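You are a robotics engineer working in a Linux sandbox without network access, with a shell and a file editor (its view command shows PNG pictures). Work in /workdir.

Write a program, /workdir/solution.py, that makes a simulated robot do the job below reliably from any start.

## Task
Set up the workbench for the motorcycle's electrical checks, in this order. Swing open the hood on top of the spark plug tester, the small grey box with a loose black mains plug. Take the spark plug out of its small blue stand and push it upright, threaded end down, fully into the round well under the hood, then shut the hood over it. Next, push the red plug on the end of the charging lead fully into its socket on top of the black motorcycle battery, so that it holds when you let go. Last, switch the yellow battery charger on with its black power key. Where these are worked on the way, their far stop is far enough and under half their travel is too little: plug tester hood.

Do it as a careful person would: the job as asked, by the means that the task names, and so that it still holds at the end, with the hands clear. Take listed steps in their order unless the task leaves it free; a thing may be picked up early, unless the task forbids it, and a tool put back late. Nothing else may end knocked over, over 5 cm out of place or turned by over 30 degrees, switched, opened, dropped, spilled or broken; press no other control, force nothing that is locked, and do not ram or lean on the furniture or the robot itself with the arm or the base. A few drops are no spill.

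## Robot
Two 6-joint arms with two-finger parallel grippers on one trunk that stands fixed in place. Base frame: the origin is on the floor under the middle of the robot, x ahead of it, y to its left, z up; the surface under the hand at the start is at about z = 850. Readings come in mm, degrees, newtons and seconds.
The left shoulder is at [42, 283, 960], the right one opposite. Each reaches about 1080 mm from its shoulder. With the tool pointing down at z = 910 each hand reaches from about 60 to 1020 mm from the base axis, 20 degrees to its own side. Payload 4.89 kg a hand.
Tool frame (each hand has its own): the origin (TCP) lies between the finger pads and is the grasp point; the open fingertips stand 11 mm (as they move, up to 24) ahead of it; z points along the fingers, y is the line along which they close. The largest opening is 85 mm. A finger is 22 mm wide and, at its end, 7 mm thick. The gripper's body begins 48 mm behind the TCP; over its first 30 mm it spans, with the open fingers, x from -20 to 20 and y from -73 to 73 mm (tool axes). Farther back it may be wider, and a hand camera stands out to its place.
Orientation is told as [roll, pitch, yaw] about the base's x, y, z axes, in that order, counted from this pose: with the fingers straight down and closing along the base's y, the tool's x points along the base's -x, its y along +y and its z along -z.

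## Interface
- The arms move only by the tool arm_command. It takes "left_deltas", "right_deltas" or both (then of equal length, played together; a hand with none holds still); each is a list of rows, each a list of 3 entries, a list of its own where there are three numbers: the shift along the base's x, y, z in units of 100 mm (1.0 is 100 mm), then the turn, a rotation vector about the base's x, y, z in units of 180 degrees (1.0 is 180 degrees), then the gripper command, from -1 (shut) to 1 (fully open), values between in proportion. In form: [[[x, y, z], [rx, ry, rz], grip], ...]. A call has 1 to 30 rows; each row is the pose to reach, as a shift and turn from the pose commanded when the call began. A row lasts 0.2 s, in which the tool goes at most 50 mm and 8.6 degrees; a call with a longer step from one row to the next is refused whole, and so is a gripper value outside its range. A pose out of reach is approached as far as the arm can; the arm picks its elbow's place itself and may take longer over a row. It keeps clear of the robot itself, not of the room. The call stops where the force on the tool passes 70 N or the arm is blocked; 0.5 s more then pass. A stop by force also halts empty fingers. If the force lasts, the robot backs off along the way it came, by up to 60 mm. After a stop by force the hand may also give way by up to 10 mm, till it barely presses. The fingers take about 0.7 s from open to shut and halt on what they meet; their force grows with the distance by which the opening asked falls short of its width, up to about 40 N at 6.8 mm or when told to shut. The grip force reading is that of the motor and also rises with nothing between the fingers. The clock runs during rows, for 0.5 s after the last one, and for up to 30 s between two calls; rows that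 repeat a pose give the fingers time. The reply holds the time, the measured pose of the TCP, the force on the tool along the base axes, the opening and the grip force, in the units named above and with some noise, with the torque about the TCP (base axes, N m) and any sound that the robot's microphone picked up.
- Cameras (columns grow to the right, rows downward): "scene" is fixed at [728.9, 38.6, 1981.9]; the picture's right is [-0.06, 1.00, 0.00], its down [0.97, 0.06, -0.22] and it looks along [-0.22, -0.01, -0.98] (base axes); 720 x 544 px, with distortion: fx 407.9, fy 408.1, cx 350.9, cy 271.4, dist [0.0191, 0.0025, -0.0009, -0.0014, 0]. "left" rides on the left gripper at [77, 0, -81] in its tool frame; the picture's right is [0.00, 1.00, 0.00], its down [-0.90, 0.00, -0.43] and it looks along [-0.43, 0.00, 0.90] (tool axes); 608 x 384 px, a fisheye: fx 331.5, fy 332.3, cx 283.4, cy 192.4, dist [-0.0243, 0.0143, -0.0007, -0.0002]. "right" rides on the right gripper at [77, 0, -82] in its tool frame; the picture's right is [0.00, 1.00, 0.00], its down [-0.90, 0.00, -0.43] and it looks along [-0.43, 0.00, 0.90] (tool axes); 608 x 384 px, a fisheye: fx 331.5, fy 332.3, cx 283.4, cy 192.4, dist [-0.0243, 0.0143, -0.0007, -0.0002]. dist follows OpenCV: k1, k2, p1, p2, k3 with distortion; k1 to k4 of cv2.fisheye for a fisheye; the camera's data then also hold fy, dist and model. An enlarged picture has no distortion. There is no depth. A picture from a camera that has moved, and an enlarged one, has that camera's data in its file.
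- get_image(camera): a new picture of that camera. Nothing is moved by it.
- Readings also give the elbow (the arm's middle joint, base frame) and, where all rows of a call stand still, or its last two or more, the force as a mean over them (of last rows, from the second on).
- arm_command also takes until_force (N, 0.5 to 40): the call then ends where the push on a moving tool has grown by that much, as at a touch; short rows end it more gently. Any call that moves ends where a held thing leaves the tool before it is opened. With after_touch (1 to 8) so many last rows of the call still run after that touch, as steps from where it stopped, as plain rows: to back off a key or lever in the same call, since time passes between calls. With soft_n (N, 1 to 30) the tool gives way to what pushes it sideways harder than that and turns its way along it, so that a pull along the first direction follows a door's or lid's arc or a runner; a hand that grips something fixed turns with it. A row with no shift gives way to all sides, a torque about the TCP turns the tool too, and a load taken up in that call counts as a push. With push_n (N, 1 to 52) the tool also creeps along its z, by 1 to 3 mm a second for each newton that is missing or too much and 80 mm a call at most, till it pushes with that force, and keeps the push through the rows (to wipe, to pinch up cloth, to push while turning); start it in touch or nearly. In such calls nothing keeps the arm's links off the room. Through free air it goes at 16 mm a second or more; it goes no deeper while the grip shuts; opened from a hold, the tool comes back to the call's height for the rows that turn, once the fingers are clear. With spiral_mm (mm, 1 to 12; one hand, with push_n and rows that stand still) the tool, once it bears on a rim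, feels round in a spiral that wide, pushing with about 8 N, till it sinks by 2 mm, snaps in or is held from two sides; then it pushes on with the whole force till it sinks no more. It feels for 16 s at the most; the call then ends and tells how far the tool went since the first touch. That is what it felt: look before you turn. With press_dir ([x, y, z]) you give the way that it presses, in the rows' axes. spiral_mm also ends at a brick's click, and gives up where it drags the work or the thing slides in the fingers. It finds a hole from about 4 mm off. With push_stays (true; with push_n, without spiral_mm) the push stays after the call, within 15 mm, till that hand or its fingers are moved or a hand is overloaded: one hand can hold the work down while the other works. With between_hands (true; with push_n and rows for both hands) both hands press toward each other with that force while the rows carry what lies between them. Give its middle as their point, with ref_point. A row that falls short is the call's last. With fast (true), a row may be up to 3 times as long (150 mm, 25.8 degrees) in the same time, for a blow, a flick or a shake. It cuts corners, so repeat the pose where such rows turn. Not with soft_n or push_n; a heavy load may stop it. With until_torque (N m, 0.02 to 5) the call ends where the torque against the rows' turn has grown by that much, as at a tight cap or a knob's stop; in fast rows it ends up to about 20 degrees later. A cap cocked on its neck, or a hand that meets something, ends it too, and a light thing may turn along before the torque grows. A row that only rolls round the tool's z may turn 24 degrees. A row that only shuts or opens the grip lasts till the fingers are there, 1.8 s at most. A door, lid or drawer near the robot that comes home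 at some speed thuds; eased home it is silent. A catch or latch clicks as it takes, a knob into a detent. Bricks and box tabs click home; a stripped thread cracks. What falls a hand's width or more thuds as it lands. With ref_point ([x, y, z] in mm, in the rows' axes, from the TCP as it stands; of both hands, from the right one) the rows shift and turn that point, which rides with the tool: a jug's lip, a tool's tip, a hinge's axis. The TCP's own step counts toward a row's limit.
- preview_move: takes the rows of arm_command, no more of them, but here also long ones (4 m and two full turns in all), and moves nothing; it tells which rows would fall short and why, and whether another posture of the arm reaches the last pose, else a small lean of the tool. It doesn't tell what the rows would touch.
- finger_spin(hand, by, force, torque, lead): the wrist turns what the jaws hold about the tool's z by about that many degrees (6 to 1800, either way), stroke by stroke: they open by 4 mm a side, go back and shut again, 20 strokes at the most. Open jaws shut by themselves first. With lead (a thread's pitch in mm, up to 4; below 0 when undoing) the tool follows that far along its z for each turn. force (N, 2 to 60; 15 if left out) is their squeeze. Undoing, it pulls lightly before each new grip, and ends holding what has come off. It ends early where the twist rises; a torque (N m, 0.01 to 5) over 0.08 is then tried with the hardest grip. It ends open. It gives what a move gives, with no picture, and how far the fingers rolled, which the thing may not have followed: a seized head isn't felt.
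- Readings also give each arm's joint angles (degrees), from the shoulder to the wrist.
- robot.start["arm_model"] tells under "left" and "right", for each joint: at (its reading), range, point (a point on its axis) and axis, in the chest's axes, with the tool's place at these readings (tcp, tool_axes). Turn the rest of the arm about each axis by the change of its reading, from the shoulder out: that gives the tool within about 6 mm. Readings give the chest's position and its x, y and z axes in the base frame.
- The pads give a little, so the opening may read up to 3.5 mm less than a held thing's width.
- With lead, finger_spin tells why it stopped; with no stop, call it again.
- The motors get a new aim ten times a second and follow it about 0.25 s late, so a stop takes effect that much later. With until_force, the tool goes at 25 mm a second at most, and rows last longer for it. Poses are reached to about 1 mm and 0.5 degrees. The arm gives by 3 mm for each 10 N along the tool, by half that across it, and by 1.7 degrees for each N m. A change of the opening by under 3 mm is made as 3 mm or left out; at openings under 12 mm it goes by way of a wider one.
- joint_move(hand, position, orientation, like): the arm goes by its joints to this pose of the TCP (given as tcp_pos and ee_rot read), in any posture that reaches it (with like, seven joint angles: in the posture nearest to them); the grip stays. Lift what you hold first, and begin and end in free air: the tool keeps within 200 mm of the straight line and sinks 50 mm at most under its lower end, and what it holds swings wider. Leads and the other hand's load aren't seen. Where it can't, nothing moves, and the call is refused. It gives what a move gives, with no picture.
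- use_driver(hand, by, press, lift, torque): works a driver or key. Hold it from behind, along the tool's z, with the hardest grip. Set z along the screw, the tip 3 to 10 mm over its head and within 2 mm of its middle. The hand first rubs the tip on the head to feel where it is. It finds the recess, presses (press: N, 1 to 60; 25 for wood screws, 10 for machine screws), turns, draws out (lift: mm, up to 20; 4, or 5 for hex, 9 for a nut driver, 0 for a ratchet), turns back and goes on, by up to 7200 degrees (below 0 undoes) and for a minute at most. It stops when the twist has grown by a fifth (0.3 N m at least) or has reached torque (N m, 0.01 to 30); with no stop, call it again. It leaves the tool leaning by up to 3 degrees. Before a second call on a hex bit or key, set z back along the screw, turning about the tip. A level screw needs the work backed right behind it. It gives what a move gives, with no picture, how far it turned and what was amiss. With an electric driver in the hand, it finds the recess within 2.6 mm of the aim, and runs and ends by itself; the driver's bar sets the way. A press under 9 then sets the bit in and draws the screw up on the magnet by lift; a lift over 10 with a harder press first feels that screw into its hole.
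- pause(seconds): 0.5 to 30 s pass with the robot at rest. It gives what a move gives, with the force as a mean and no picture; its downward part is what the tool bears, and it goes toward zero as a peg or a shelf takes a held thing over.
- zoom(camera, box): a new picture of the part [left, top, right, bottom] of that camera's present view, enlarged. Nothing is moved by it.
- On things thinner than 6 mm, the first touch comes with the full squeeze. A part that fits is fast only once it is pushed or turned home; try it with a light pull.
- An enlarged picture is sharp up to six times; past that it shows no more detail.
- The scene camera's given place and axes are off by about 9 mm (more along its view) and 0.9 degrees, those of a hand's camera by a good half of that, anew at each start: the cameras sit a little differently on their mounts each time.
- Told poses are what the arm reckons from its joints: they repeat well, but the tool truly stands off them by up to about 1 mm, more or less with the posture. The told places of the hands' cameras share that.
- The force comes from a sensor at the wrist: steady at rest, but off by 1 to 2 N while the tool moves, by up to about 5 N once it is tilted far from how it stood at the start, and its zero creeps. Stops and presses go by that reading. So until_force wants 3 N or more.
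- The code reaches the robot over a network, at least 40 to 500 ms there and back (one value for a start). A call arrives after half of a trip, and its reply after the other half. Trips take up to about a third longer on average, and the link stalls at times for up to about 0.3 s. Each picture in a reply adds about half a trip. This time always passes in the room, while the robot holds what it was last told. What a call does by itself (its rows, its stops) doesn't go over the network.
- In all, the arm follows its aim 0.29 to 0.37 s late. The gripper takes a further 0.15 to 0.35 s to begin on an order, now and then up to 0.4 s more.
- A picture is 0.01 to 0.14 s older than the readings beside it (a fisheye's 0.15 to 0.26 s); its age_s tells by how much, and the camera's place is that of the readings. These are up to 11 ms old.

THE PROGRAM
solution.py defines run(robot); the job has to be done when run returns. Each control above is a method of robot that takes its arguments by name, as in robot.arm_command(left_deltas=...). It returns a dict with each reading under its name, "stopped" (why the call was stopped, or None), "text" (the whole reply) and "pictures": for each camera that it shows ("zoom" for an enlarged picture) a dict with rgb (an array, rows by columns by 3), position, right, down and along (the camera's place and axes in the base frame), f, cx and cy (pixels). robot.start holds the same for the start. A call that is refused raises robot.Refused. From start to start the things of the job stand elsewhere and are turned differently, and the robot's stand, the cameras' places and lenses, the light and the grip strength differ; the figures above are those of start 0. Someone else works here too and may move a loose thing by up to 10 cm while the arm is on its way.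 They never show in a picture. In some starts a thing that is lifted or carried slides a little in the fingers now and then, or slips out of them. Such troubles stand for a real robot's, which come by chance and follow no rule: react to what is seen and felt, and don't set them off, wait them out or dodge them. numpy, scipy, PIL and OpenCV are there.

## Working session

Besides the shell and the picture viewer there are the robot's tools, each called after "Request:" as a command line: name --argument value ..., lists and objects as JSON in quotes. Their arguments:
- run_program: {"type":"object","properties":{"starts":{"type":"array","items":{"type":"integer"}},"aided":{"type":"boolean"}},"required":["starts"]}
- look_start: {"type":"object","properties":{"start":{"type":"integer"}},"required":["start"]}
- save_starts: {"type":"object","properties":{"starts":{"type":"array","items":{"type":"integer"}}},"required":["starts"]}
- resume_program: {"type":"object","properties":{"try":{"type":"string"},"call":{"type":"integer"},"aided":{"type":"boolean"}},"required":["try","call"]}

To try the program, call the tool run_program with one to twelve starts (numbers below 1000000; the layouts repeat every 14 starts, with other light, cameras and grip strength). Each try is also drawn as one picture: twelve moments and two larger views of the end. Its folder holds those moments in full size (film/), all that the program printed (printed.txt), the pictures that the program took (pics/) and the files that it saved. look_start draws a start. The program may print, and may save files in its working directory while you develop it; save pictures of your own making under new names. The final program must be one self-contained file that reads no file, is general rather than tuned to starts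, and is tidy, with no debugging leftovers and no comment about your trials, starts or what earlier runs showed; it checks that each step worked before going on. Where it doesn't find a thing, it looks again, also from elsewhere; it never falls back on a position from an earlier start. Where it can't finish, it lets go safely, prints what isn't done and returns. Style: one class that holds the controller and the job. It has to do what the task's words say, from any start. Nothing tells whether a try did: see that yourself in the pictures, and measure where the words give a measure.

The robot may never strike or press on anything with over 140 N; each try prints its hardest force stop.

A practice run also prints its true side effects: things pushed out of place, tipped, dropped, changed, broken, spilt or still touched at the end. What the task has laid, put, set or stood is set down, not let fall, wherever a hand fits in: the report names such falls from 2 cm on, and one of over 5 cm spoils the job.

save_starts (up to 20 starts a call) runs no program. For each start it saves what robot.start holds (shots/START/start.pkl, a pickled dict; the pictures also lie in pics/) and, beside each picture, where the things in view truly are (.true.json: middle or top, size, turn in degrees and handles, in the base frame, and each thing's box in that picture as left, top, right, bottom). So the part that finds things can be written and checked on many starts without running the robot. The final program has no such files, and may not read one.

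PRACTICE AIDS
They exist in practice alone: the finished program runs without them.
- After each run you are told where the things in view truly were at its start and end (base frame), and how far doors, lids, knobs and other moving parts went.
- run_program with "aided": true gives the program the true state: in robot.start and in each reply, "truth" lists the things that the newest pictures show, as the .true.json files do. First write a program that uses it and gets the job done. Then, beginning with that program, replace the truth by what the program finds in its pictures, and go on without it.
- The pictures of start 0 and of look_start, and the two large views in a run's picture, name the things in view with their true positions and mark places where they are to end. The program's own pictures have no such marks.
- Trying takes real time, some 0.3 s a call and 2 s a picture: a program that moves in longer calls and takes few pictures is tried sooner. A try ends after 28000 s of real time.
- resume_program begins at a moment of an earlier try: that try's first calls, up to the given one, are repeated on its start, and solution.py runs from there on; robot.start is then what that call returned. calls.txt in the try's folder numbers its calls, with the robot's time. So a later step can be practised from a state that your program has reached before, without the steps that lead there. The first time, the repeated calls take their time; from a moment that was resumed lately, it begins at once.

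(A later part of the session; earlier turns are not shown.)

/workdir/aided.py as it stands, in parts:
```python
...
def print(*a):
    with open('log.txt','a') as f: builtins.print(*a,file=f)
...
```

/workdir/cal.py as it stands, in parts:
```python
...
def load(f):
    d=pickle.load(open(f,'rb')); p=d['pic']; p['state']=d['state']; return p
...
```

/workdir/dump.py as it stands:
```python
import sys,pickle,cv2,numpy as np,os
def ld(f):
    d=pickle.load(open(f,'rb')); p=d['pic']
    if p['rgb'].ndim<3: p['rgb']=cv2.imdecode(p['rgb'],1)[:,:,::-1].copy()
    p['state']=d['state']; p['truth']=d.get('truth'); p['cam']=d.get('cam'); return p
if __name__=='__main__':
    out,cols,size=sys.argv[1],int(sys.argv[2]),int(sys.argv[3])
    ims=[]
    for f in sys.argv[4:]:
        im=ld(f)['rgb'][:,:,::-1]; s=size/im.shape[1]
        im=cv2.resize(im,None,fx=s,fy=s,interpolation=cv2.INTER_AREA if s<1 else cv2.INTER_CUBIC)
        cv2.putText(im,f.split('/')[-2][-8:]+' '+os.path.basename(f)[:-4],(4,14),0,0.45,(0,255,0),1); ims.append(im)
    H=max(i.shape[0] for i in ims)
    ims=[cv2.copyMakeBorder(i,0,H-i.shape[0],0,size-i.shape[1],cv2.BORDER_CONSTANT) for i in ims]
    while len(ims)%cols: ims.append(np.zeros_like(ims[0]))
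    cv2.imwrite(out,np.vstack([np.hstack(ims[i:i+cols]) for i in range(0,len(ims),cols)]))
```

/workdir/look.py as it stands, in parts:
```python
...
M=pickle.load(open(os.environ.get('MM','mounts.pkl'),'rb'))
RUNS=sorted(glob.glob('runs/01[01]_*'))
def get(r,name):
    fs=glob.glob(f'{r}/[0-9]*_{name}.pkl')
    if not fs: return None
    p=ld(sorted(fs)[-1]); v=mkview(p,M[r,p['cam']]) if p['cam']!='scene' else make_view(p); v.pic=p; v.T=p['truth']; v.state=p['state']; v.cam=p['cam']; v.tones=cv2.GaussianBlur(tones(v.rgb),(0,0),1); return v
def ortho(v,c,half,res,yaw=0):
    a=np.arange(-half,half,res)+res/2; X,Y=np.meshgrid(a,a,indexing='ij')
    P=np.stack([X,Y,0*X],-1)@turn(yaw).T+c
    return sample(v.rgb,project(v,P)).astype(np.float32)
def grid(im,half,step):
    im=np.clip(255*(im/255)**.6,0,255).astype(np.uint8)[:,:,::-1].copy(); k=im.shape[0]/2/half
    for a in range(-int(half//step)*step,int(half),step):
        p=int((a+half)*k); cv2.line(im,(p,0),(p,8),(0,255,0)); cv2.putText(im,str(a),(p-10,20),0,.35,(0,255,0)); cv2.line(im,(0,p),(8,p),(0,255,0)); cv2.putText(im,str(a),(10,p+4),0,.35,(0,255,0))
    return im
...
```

```bash
cd /workdir && cat runs/011_start5/log.txt | cut -c1-260; cat runs/012_start3/pics/177_zoom.json; cat runs/012_start3/pics/178_zoom.json
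```

```text
tab 39.8 [311.1, -50.1, 1022.0] [0.5, -45.2, -0.4] F [-1.4, -2.7, 1.7] w 30.0  []
arc 44.7 [514.4, -50.0, 1061.6] [0.3, 31.0, 0.6] F [1.8, 2.0, 3.0] w 30.0  []
end 47.8 [524.5, -49.8, 1055.8] [0.1, 35.7, 0.2] F [-0.6, 2.3, 1.5] w 30.0 stopped in row 11 (right hand): the force on the tool changed by as much as was asked; the []
hood 80.0 0
  moved sp0 spark plug [420.0, 193.0, 896.0] -> [420.0, 192.0, 896.0] -90.0 1
   in hand sp0 [  0.3  -0.1 -20.8] 1 w 12.4
  moved sp1 spark plug [420.0, 192.0, 896.0] -> [420.0, 192.0, 987.0] -90.0 0
   in hand sp1 [  0.4  -0.2 -25.4] 0 w 12.0
  moved sp2 spark plug [420.0, 192.0, 987.0] -> [400.0, -50.0, 986.0] -99.0 0
   in hand sp2 [  0.   -0.1 -25.7] 0 w 12.0
  moved sp3 spark plug [400.0, -50.0, 986.0] -> [400.0, -50.0, 974.0] -99.0 0
   in hand sp3 [ -0.1   0.  -26.2] 0 w 12.0
touch 123.2 [400.3, -50.0, 976.9] [0.0, -0.1, 0.0] F [0.2, -0.3, 0.7] w 12.0 stopped in row 10 (left hand): the force on the tool changed by as much as was asked; the  []
  moved sp4 spark plug [400.0, -50.0, 974.0] -> [401.0, -50.0, 951.0] -100.0 0
   in hand sp4 [  0.7   0.  -25.9] 0 w 12.0
push 125.8 [400.6, -50.2, 976.8] [0.0, -0.1, 0.0] F [-1.3, 0.7, 13.9] w 12.0  []
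open 128.2 [400.6, -50.1, 976.9] [0.0, -0.1, 0.0] F [-0.6, -0.8, 0.5] w 35.6  []
up 130.1 [400.2, -49.6, 1030.6] [0.0, -0.1, 0.0] F [-0.3, -0.6, -0.5] w 35.6  []
spark {'name': 'spark plug', 'centre': [401.0, -50.0, 951.0], 'size': [20.0, 21.0, 82.0], 'yaw': -100.0, 'tilt': 0, 'foot_top_z': [910.0, 992.0]}
tab 161.7 [524.4, -49.8, 1056.0] [-0.3, 34.7, -0.5] F [-0.2, 2.4, 0.7] w 30.0  []
arc 166.7 [319.0, -49.8, 1030.3] [0.1, -41.0, 0.0] F [1.5, -0.1, 0.8] w 30.0  []
end 169.7 [310.9, -50.1, 1021.8] [0.1, -45.6, 0.0] F [0.7, -1.0, 1.6] w 30.0 stopped in row 11 (right hand): the force on the tool changed by as much as was asked; the []
  moved prepress spark plug [401.0, -50.0, 951.0] -> [399.0, -50.0, 951.0] -100.0 2
hood 0.0 2
press 183.9 [346.4, -49.6, 1037.8] [0.1, 0.0, 0.2] F [-0.4, 0.3, 0.4] w 0.0 stopped in row 17 (right hand): the force on the tool changed by as much as was asked; the []
hood -0.0 2
grasp yaw 0 0.0 28.744564703609623
   in hand rp0 [  0.    0.3 -21.7] 0 w 24.0
  moved rp1 charging plug [750.0, 35.0, 865.0] -> [750.0, 35.0, 925.0] -90.0 1
   in hand rp1 [  0.3  -0.3 -21.8] 1 w 24.0
  moved rp2 charging plug [750.0, 35.0, 925.0] -> [750.0, 35.0, 1028.0] -90.0 0
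   in hand rp2 [ -0.4   0.1 -21.6] 0 w 24.0
  moved rp3 charging plug [750.0, 35.0, 1028.0] -> [657.0, 165.0, 1029.0] -90.0 0
   in hand rp3 [  0.1   0.3 -21.7] 0 w 24.0
  moved rp4 charging plug [657.0, 165.0, 1029.0] -> [657.0, 164.0, 1014.0] -90.0 1
   in hand rp4 [ -0.1  -0.5 -21.9] 1 w 24.0
touch 228.6 [656.8, 165.1, 1021.7] [0.1, -0.2, -0.1] F [0.4, -0.4, -0.9] w 24.0 stopped in row 10 (left hand): the force on the tool changed by as much as was asked; the  []
push 238.2 [657.5, 165.8, 1014.8] [-1.5, 1.4, -0.3] F [-1.9, -2.6, 1.0] w 24.0 stopped in row 8 (left hand): it sank and bears again, or is held from two sides; the comm ['heard: snap']
['the left tool went since the first touch: [0.7, 0.8, -6.3]', 'heard: snap', 'stopped in row 8 (left hand): it sank and bears again, or is held from two sides; the commanded pose is now the measured one']
  moved rp5 charging plug [657.0, 164.0, 1014.0] -> [657.0, 165.0, 993.0] -90.0 2
   in hand rp5 [ -0.5  -0.8 -21.8] 2 w 24.0
open 240.5 [657.5, 165.8, 1014.8] [-1.5, 1.5, -0.3] F [-0.2, -0.6, 0.0] w 45.6  []
up 242.0 [657.9, 166.2, 1054.1] [-0.2, -0.1, 0.2] F [-0.4, -0.3, -0.2] w 45.6  []
  moved plugged charging plug [657.0, 165.0, 993.0] -> [657.0, 165.0, 993.0] -91.0 1
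red {'name': 'charging plug', 'centre': [657.0, 165.0, 993.0], 'size': [24.0, 24.0, 30.0], 'yaw': -91.0, 'tilt': 1, 'foot_top_z': [978.0, 1008.0]}
  sound 256.3 [933.2, 108.3, 951.5] [0.1, -28.0, -0.2] F [-0.8, 0.2, 2.2] w 0.0 stopped in row 15 (left hand): the force on the tool changed by as much as was asked; the  ['heard: click']
key 256.3 [933.2, 108.3, 951.5] [0.1, -28.0, -0.2] F [-0.8, 0.2, 2.2] w 0.0 stopped in row 15 (left hand): the force on the tool changed by as much as was asked; the  ['heard: click']
{"position": [199.6, 97.0, 1964.4], "right": [-0.0193, -0.9998, 0.0], "down": [-0.951, 0.0183, -0.3085], "along": [0.3085, -0.0059, -0.9512], "f": 735.3, "cx": 361.1, "cy": 292.2, "age_s": 0.043}{"position": [599.4, 195.0, 1097.3], "right": [-0.0046, 1.0, 0.0019], "down": [0.9023, 0.0033, 0.431], "along": [0.431, 0.0037, -0.9023], "f": 654.9, "cx": -245.7, "cy": 645.2, "age_s": 0.209}
```

```bash
cd /workdir && cat t8.py t7.py; cat design.py; ls runs/011_start5; python -c "
import json;d=json.load(open('shots/0/pics/000_scene.true.json')) if __import__('os').path.exists('shots/0/pics/000_scene.true.json') else None
for t in (d if isinstance(d,list) else d.get('things',d)): print({k:v for k,v in t.items() if k in('name','centre','top','size','yaw')})
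"; ls shots shots/0 shots/0/pics
```

```text
from look import *
from models import *
import time
def scene(s):
    st=pickle.load(open(f'shots/{s}/start.pkl','rb')); return st
def undist(v):
    p=v.pic; K=np.array([[p['f'],0,p['cx']],[0,p['fy'],p['cy']],[0,0,1]]); K2=K.copy(); K2[1,1]=K[0,0]
    v.rgb=cv2.undistort(v.rgb,K,np.array(p['dist']),None,K2); v.tones=cv2.GaussianBlur(tones(v.rgb),(0,0),.7); return v
AREA=(200,1100,-600,600)
J={'tester':(tester,60,5,range(0,360,8),'plug tester well'),'stand':(stand,8,3,range(0,180,10),'spark plug stand'),'battery':(battery,125,5,range(0,180,6),'motorcycle battery'),'red':(red,18,3,[0],'charging plug'),'charger':(charger,73,5,range(0,360,8),'battery charger')}
for name,vn in (('tester','scene0'),('tester','cal_right3'),('stand','scene1'),('stand','cal_left3'),('battery','scene1'),('battery','far'),('red','scene1'),('red','far'),('charger','scene1'),('charger','far')):
    m,hgt,cell,turns,tn=J[name]; o=[]; t=time.time()
    for r in RUNS:
        v=get(r,vn)
        if v.cam=='scene': undist(v)
        T=get(r,'far').T.get(tn); c=np.array(T.get('centre',T.get('top')))[:2] if T else np.array(get(r,'far').T['charger power key']['centre'][:2])+[25,42]
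        C=search(v,m(0,0,0),cell,turns,AREA,5); s=[]
        for x,y,yaw,sc in C:
            g,q=align([v],m,[x,y,yaw],(10,6,3,2,1)); s.append((np.linalg.norm(g[:2]-c)<(45 if v.cam=='scene' else 6),sc,q))
        k=[i for i,a in enumerate(s) if a[0]]; f=[a for a in s if not a[0]]
        o.append((f'#{k[0]} {s[k[0]][1]*100:.0f}/{s[k[0]][2]*100:.0f}' if k else 'none')+(f'({max(a[1] for a in f)*100:.0f}/{max(a[2] for a in f)*100:.0f})' if f else ''))
    print(name,vn,f'{(time.time()-t)/12:.1f}s',*o)
from look import *
import inspect
def fitdims(model,names,guess,free,reaches=(3,2,1,1,.6),show=None):
    d={k:p.default for k,p in inspect.signature(model).parameters.items() if p.default is not inspect._empty}; X=[];Q=[]
    for r in RUNS:
        V=[v for n in names if (v:=get(r,n))]
        if len(V)<len(names): continue
        g=guess(V[0]); n=len(g); f=lambda *x:model(*x[:n],**dict(zip(free,x[n:])))
        x,q,dd=align(V,f,list(g)+[d[k] for k in free],reaches,detail=True); X.append(x-np.r_[g,np.zeros(len(free))]); Q.append(q)
    X=np.array(X); print(model.__name__,len(X),'q',np.array(Q)); print('  pose',np.median(X,0)[:n],X.std(0)[:n]); print('  ',', '.join(f'{k}={m:.1f}({s:.1f})' for k,m,s in zip(free,np.median(X,0)[n:],X.std(0)[n:]))); print('  ',dd)
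    return [cv2.resize(draw(v,f(*x)),(500,500),interpolation=cv2.INTER_AREA) for v in V]
def tester(x,y,yaw,x0=-112,x1=38,w=70,H=60.5,c=2,d0=-105.5,d1=-80,e0=-15,e1=55,ring=34,rz=77,hole=17,hz=77):
    P=[(block(x0,x1,-w,w,0,H,c),GREY),(box(d0,d1,e0,e1,H,H),BLACK),(drum(23,H,H+1,-90,-49),DARK),(drum(ring,rz-1,rz),STEEL),(drum(hole,hz,hz),DARK)]
    return placed(P,turn(yaw),[x,y,850])
def hood(x,y,yaw,h0=-63.5,h1=35.5,hw=31.5,hz=164,t0=-82,tw=15):
    return tester(x,y,yaw)[:3]+placed([(box(h0,h1,-hw,hw,61,hz),None),(box(t0,h0,-tw,tw,hz-3,hz),DARK),(box(h0,h1,-hw,hw,hz-3,hz),DARK)],turn(yaw),[x,y,850])
def spark(x,y,z,a,b,th=14,z1=18,col=19.5,z2=35,cer=11.5,z3=70,ter=6.4,z4=82):
    P=[(drum(th,0,z1),DARK),(drum(col,z1,z2),STEEL),(drum(cer,z2,z3),WHITE),(drum(ter,z3,z4),STEEL)]
    return placed(P,rotvec([a,b,0]),[x,y,z])
def stand(x,y,yaw,px=22,py=45,pz=4,cup=30,cz=23,d=22.5,hole=17.5,**k):
    P=[(box(-px,px,-py,py,0,pz),BLUE)]+[(drum(w,z0,cz,0,g*d),c) for g in(-1,1) for w,z0,c in((cup,pz,BLUE),(hole,cz,(7,11,19)))]
    return placed(P+spark(0,d,5,0,0,**k)[1:],turn(yaw),[x,y,850])
def standing(x,y,yaw,px=22,py=45,pz=4,cup=30,cz=23,d=22.5,hole=17.5,col=19.5,z2=35,cer=11.5,z3=70,ter=6.4,z4=82): return stand(x,y,yaw,px,py,pz,cup,cz,d,hole,col=col,z2=z2,cer=cer,z3=z3,ter=ter,z4=z4)
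def battery(x,y,yaw,a=76,b=44.5,H=127,lid=10,a2=74,b2=42.5,rim=34,rz=137,g1=17.4,g2=13.2,g3=5,gz=129):
    P=[(box(-a2,a2,-b2,b2,0,H-lid),SLATE),(block(-a,a,-b,b,H-lid,H,1),SLATE),(drum(rim,H,rz),DARK),(drum(g1,gz,gz),GOLD),(drum(g2,gz,gz),DARK),(drum(g3,gz,gz),GOLD)]
    return placed(P,turn(yaw),[x,y,850])
def red(x,y,w=24,H=30,c=1):
    return placed([(np.vstack([drum(w,0,H-c),drum(w-2*c,H,H)]),RED)],np.eye(3),[x,y,850])
def charger(x,y,yaw,a=60,b=80,H=72,c=4,pa=53,pb=72.5,pz=73,l0=6,l1=40,lb=42.5,sx=-24,sy=23):
    P=[(block(-a,a,-b,b,0,H,c),YELLOW),(box(-pa,pa,-pb,pb,pz,pz),DARK),(box(l0,l1,-lb,lb,pz,pz),LCD),(box(sx-10,sx+10,sy-6,sy+6,pz,84),WHITE)]
    return placed(P,turn(yaw),[x,y,850])
if __name__=='__main__':
    W=lambda v:[*v.T['plug tester well']['top'][:2],0]; C=lambda v,n:v.T[n]['centre'][:2]
    ims=[]
    ims+=fitdims(tester,['tester_open','well','cal_left3'],W,'x0 x1 w H d0 d1 e0 e1 ring hole hz'.split())[:1]
    ims+=fitdims(hood,['hood0','pre0'],W,'h0 h1 hw hz t0 tw'.split())
    ims+=fitdims(standing,['stand','cal_left0','cal_left1','cal_left4','stand_near'],lambda v:[*C(v,'spark plug stand'),0],'px py cz d hole col z2 cer z3 ter z4'.split())[:1]
    ims+=fitdims(battery,['battery','far'],lambda v:[*C(v,'motorcycle battery'),v.T['motorcycle battery']['yaw']],'a b H a2 b2 rim rz g1 g2 g3 gz'.split())[:1]
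    ims+=fitdims(red,['red','red_near'],lambda v:C(v,'charging plug'),'w H'.split())[:1]
    ims+=fitdims(charger,['charger','far2'],lambda v:[*C(v,'battery charger'),0],'a b H pa pb pz l0 l1 lb sx sy'.split())[:1]
    ims+=fitdims(spark,['obs2'],lambda v:[*C(v,'spark plug'),v.T['spark plug']['foot_top_z'][0],0,0],'z1 col'.split())[:1]
    cv2.imwrite('tmp/a.png',np.vstack([np.hstack(ims[:4]),np.hstack(ims[4:])]))
import numpy as np, itertools
from base import *
np.set_printoptions(precision=2,suppress=True,linewidth=200)
CA=np.array([[0,1,0],[-0.9028,0,-0.43],[-0.43,0,0.9028]]).T
gx,gy=np.meshgrid(np.arange(250,800,25),np.arange(-150,500,25)); PT=np.c_[gx.ravel(),gy.ravel(),np.full(gx.size,850.)]
def sk(v): return np.array([[0*v[:,0],-v[:,2],v[:,1]],[v[:,2],0*v[:,0],-v[:,0]],[-v[:,1],v[:,0],0*v[:,0]]]).transpose(2,0,1)
def jac(view,P):
    x,y,z,yaw,pitch=view; R=Rz(yaw)@Ry(pitch)@DOWN; A=R@CA; C=np.array([x,y,z])+R@CAM
    c=(P-C)@A; vis=(np.abs(c[:,0])<.55*c[:,2])&(c[:,1]>-.6*c[:,2])&(c[:,1]<.35*c[:,2])
    u=(P-C)/-(P-C)[:,2:]
    Pr=np.eye(3)[None]+u[:,:,None]*np.array([0,0,1.])[None,None]
    Jt=Pr@A; Jr=-Pr@A@sk(c)*np.pi/180; Jz=-u[:,:,None]
    return np.concatenate([Jt,Jr,Jz],2)[:,:2],vis
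def evalu(views):
    n=len(views); J=[jac(v,PT) for v in views]; H=np.zeros((7+6*n,7+6*n))
    for i,j in itertools.combinations(range(n),2):
        m=J[i][1]&J[j][1]
        if not m.any(): continue
        B=np.zeros((m.sum(),2,7+6*n)); B[:,:,:7]=J[i][0][m]-J[j][0][m]; B[:,:,7+6*i:13+6*i]=J[i][0][m][:,:,:6]; B[:,:,7+6*j:13+6*j]=-J[j][0][m][:,:,:6]
        B=B.reshape(-1,7+6*n); H+=B.T@B/0.5**2*0.3
    H+=np.diag(1/np.r_[10,10,10,1,1,1,20,np.tile([.3,.3,.3,.07,.07,.07],n)]**2)
    S=np.linalg.inv(H)[:7,:7]
    K=jac((400,0,980,0,0),np.array([[420,0,850.]]))[0][0]
    return np.sqrt(np.diag(S)),np.sqrt(np.diag(K@S@K.T))
if __name__=='__main__':
    for name,V in dict(
      a=[(400,200,1100,0,0),(400,200,1100,90,0),(400,200,1100,-90,0),(400,200,1250,0,0),(550,200,1100,0,25),(300,200,1100,0,-20)],
      b=[(400,200,1100,0,0),(450,80,1100,80,0),(450,320,1100,-80,0),(550,200,1100,-160,0),(450,200,1280,0,10),(600,200,1100,0,25),(300,200,1100,0,-20)],
      c=[(320,200,1090,0,-20),(450,60,1090,70,-10),(450,200,1270,0,10),(450,340,1090,-70,-10),(580,250,1090,-150,-10),(580,120,1090,-40,25)],
      ).items(): print(name,*evalu(V))
    rng=np.random.default_rng(0)
    lo=np.array([330,80,1100,-150,-20]);hi=np.array([560,340,1280,90,25])
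    V=rng.uniform(lo,hi,(7,5)); f=lambda V:(lambda s,k:np.hypot(*k)+.3*s[2]+.3*s[6])(*evalu(V)); best=f(V)
    for it in range(1500):
        W=V.copy(); i=rng.integers(7); W[i]=np.clip(W[i]+rng.normal(size=5)*(hi-lo)*.25,lo,hi); c=f(W)
        if c<best: V,best=W,c
    print(V.round(),*evalu(V))
00_scene0.pkl
01_cal_right0.pkl
02_cal_right1.pkl
03_cal_right2.pkl
04_cal_right3.pkl
05_cal_right4.pkl
06_cal_right5.pkl
07_hood0.pkl
08_pre0.pkl
09_after0.pkl
10_cal_left0.pkl
11_cal_left1.pkl
12_cal_left2.pkl
13_cal_left3.pkl
14_cal_left4.pkl
15_cal_left5.pkl
16_tester_open.pkl
17_well.pkl
18_stand.pkl
19_stand_near.pkl
20_sp0.pkl
21_sp1.pkl
22_sp2.pkl
23_obs.pkl
24_sp3.pkl
25_obs2.pkl
26_sp4.pkl
27_obs3.pkl
28_seated.pkl
29_seated_wide.pkl
30_scene1.pkl
31_hood80.pkl
32_pre80.pkl
33_prepress.pkl
34_after80.pkl
35_far.pkl
36_battery.pkl
37_red.pkl
38_red_near.pkl
39_rp0.pkl
40_rp1.pkl
41_rp2.pkl
42_rp3.pkl
43_rp4.pkl
44_rp5.pkl
45_plugged.pkl
46_far2.pkl
47_charger.pkl
48_charger_on.pkl
calls.txt
film
film.png
log.txt
pics
printed.txt
solution.py
{'name': 'plug tester hood', 'centre': [385.0, -50.0, 973.0]}
{'name': 'spark plug', 'centre': [420.0, 192.0, 896.0], 'size': [20.0, 21.0, 82.0], 'yaw': -90.0}
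{'name': 'plug tester well', 'top': [400.0, -50.0, 910.0], 'size': [17.0, 17.0], 'yaw': -90.0}
{'name': 'motorcycle battery', 'centre': [682.0, 155.0, 921.0], 'size': [152.0, 89.0, 143.0], 'yaw': -85.0}
{'name': 'charger power key', 'centre': [935.0, 108.0, 924.0]}
{'name': 'plug test key', 'centre': [310.0, -99.0, 911.0]}
{'name': 'spark plug tester', 'centre': [364.0, -50.0, 889.0], 'size': [140.0, 152.0, 79.0], 'yaw': -90.0}
{'name': 'spark plug tester cord', 'centre': [391.0, -159.0, 868.0]}
{'name': 'spark plug tester plug', 'centre': [440.0, -200.0, 871.0], 'size': [36.0, 40.0, 43.0], 'yaw': -90.0}
{'name': 'sponge', 'centre': [530.0, -205.0, 866.0]}
{'name': 'spark plug stand', 'centre': [420.0, 170.0, 861.0], 'size': [90.0, 44.0, 23.0], 'yaw': -90.0}
{'name': 'copper paste tin', 'centre': [525.0, 260.0, 863.0], 'size': [69.0, 72.0, 26.0], 'yaw': -90.0}
{'name': 'wire brush', 'centre': [625.0, -110.0, 870.0], 'size': [266.0, 30.0, 40.0], 'yaw': -90.0}
shots:
0
1
10
11
12
13
14
15
16
17
18
19
2
3
4
5
6
7
8
9

shots/0:
pics
start.pkl

shots/0/pics:
000_left.json
000_left.png
000_left.true.json
000_right.json
000_right.png
000_right.true.json
000_scene.json
000_scene.png
000_scene.true.json
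```

```bash
cd /workdir && python - <<'E'
import pickle,numpy as np
for s in range(20):
    st=pickle.load(open(f'shots/{s}/start.pkl','rb')); o=[]
    for c,p in st['pictures'].items(): o.append(f"{c[0]} {p['rgb'].shape[1]}x{p['rgb'].shape[0]} f{p['f']:.0f} c({p['cx']:.0f},{p['cy']:.0f}) {p.get('model','-')[:4]} k1={p.get('dist',[0])[0]:.2f}"+(f" at{np.round(p['position'])}" if c=='scene' else ''))
    print(s,*o,np.round(st['chest position']))
print([k for k in st]); print(list(p))
E
python dump.py tmp/a.png 4 400 runs/011_start5/{07_hood0,09_after0,31_hood80,34_after80,25_obs2,27_obs3,28_seated,19_stand_near,43_rp4,45_plugged,47_charger,48_charger_on}.pkl; head -12 runs/011_start5/calls.txt; ls runs/011_start5/pics | head -30
```

```text
0 s 720x544 f408 c(351,271) radi k1=0.02 at[ 729.   39. 1982.] r 608x384 f332 c(283,192) fish k1=-0.02 l 608x384 f332 c(283,192) fish k1=-0.02 [ -0.   0. 960.]
1 s 720x544 f422 c(351,271) radi k1=0.02 at[ 815.   96. 1954.] r 608x384 f332 c(283,192) fish k1=-0.02 l 608x384 f332 c(283,192) fish k1=-0.02 [  0.  -0. 960.]
2 s 720x544 f415 c(351,271) radi k1=0.02 at[ 192.  -46. 1950.] r 608x384 f332 c(283,192) fish k1=-0.02 l 608x384 f332 c(283,192) fish k1=-0.02 [ -0.  -0. 960.]
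3 s 720x544 f429 c(351,271) radi k1=0.02 at[ 200.   97. 1964.] r 608x384 f332 c(283,192) fish k1=-0.02 l 608x384 f332 c(283,192) fish k1=-0.02 [  0.   0. 960.]
4 s 720x544 f593 c(351,271) radi k1=0.02 at[ 760. -214. 1942.] r 608x384 f332 c(283,192) fish k1=-0.02 l 608x384 f332 c(283,192) fish k1=-0.02 [  0.   0. 960.]
5 s 720x544 f606 c(351,271) radi k1=0.02 at[ 260.  246. 1966.] r 608x384 f332 c(283,192) fish k1=-0.02 l 608x384 f332 c(283,192) fish k1=-0.02 [ -0.  -0. 960.]
6 s 720x544 f436 c(351,271) radi k1=0.02 at[ 825.   79. 1961.] r 608x384 f332 c(283,192) fish k1=-0.02 l 608x384 f332 c(283,192) fish k1=-0.02 [ -0.   0. 960.]
7 s 720x544 f429 c(351,271) radi k1=0.02 at[ 282.  -40. 1974.] r 608x384 f332 c(283,192) fish k1=-0.02 l 608x384 f332 c(283,192) fish k1=-0.02 [ -0.   0. 960.]
8 s 720x544 f417 c(351,271) radi k1=0.02 at[ 760.  158. 1984.] r 608x384 f332 c(283,192) fish k1=-0.02 l 608x384 f332 c(283,192) fish k1=-0.02 [  0.  -0. 960.]
9 s 720x544 f545 c(351,271) radi k1=0.02 at[ 686.  243. 1995.] r 608x384 f332 c(283,192) fish k1=-0.02 l 608x384 f332 c(283,192) fish k1=-0.02 [ -0.   0. 960.]
10 s 720x544 f630 c(351,271) radi k1=0.02 at[ 709.  358. 1982.] r 608x384 f332 c(283,192) fish k1=-0.02 l 608x384 f332 c(283,192) fish k1=-0.02 [ -0.   0. 960.]
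11 s 720x544 f610 c(351,271) radi k1=0.02 at[  55.   34. 2276.] r 608x384 f332 c(283,192) fish k1=-0.02 l 608x384 f332 c(283,192) fish k1=-0.02 [  0.  -0. 960.]
12 s 720x544 f426 c(351,271) radi k1=0.02 at[ 571.   63. 2013.] r 608x384 f332 c(283,192) fish k1=-0.02 l 608x384 f332 c(283,192) fish k1=-0.02 [ -0.   0. 960.]
13 s 720x544 f417 c(351,271) radi k1=0.02 at[ 716.  104. 1997.] r 608x384 f332 c(283,192) fish k1=-0.02 l 608x384 f332 c(283,192) fish k1=-0.02 [  0.   0. 960.]
14 s 720x544 f553 c(351,271) radi k1=0.02 at[ 292.  143. 1983.] r 608x384 f332 c(283,192) fish k1=-0.02 l 608x384 f332 c(283,192) fish k1=-0.02 [  0.  -0. 960.]
15 s 720x544 f419 c(351,271) radi k1=0.02 at[ 211.   95. 1978.] r 608x384 f332 c(283,192) fish k1=-0.02 l 608x384 f332 c(283,192) fish k1=-0.02 [  0.   0. 960.]
16 s 720x544 f447 c(351,271) radi k1=0.02 at[ 407.  -24. 2005.] r 608x384 f332 c(283,192) fish k1=-0.02 l 608x384 f332 c(283,192) fish k1=-0.02 [  0.   0. 960.]
17 s 720x544 f485 c(351,271) radi k1=0.02 at[ 653.  192. 2003.] r 608x384 f332 c(283,192) fish k1=-0.02 l 608x384 f332 c(283,192) fish k1=-0.02 [  0.  -0. 960.]
18 s 720x544 f526 c(351,271) radi k1=0.02 at[ 206.  140. 1955.] r 608x384 f332 c(283,192) fish k1=-0.02 l 608x384 f332 c(283,192) fish k1=-0.02 [ -0.   0. 960.]
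19 s 720x544 f397 c(351,271) radi k1=0.02 at[ 615.   28. 2004.] r 608x384 f332 c(283,192) fish k1=-0.02 l 608x384 f332 c(283,192) fish k1=-0.02 [  0.  -0. 960.]
['stopped', 'text', 'clock', 'left_tcp_pos', 'left_ee_rot', 'left_contact_force', 'left_torque', 'left_grip_width', 'left_gripper_force', 'left_joint angles', 'left_elbow', 'right_tcp_pos', 'right_ee_rot', 'right_contact_force', 'right_torque', 'right_grip_width', 'right_gripper_force', 'right_joint angles', 'right_elbow', 'chest position', 'chest axes', 'pictures', 'arm_model']
['position', 'right', 'down', 'along', 'f', 'cx', 'cy', 'fy', 'dist', 'model', 'age_s', 'rgb']
1 0.2 s get_image
2 1.7 s arm_command
3 4.0 s arm_command
4 6.7 s arm_command
5 7.0 s zoom
6 11.7 s arm_command
7 12.0 s zoom
8 15.5 s arm_command
9 15.8 s zoom
10 19.2 s arm_command
11 19.6 s zoom
12 23.1 s arm_command
000_left.json
000_left.png
000_right.json
000_right.png
000_scene.json
000_scene.png
001_scene.json
001_scene.png
006_zoom.json
006_zoom.png
009_zoom.json
009_zoom.png
011_zoom.json
011_zoom.png
014_zoom.json
014_zoom.png
016_zoom.json
016_zoom.png
019_zoom.json
019_zoom.png
021_zoom.json
021_zoom.png
025_zoom.json
025_zoom.png
037_zoom.json
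037_zoom.png
042_zoom.json
042_zoom.png
045_zoom.json
045_zoom.png
```

View /workdir/tmp/a.png

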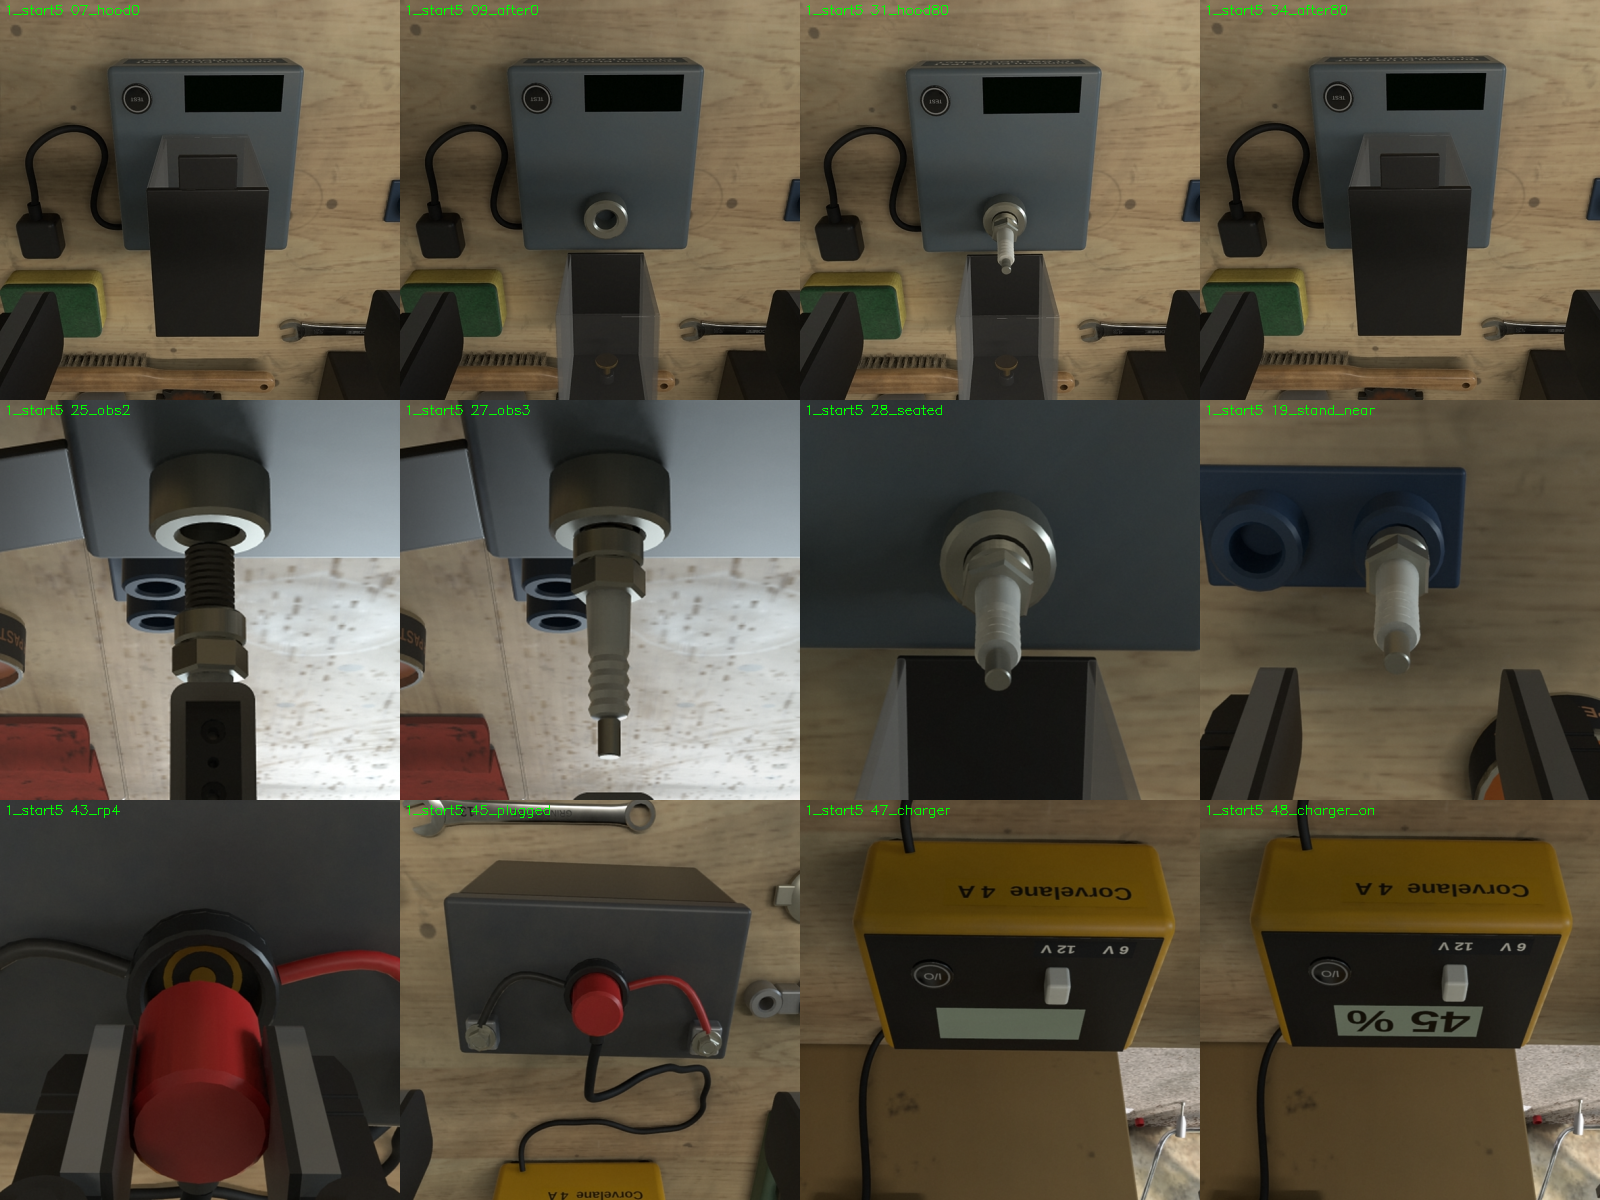

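```bash
cd /workdir && cat > t9.py <<'E'
from look import *
L=[ortho(v,np.r_[v.T['charging plug']['centre'][:2],870]+[15,0,0],45,1/5) for r in RUNS if (v:=get(r,'red'))]
a=grid(np.mean(L,0),45,10)
ims=[a]+[cv2.resize(np.clip(255*(get(RUNS[i],n).rgb[:,:,::-1]/255)**.7,0,255).astype(np.uint8),(450,450),interpolation=cv2.INTER_AREA) for i,n in((4,'red'),(4,'sp1'),(4,'sp3'))]
cv2.imwrite('tmp/a.png',np.hstack(ims))
print([round(m[6],1) for m in M.values()])
E
python t9.py
```

```text
[np.float64(850.0), np.float64(849.9), np.float64(849.4), np.float64(850.4), np.float64(850.5), np.float64(849.4), np.float64(850.7), np.float64(850.4), np.float64(849.9), np.float64(850.9), np.float64(850.3), np.float64(850.6), np.float64(849.7), np.float64(850.9), np.float64(851.1), np.float64(850.4), np.float64(850.8), np.float64(849.9), np.float64(849.9), np.float64(851.0), np.float64(849.9), np.float64(850.4), np.float64(850.6), np.float64(849.8)]
```

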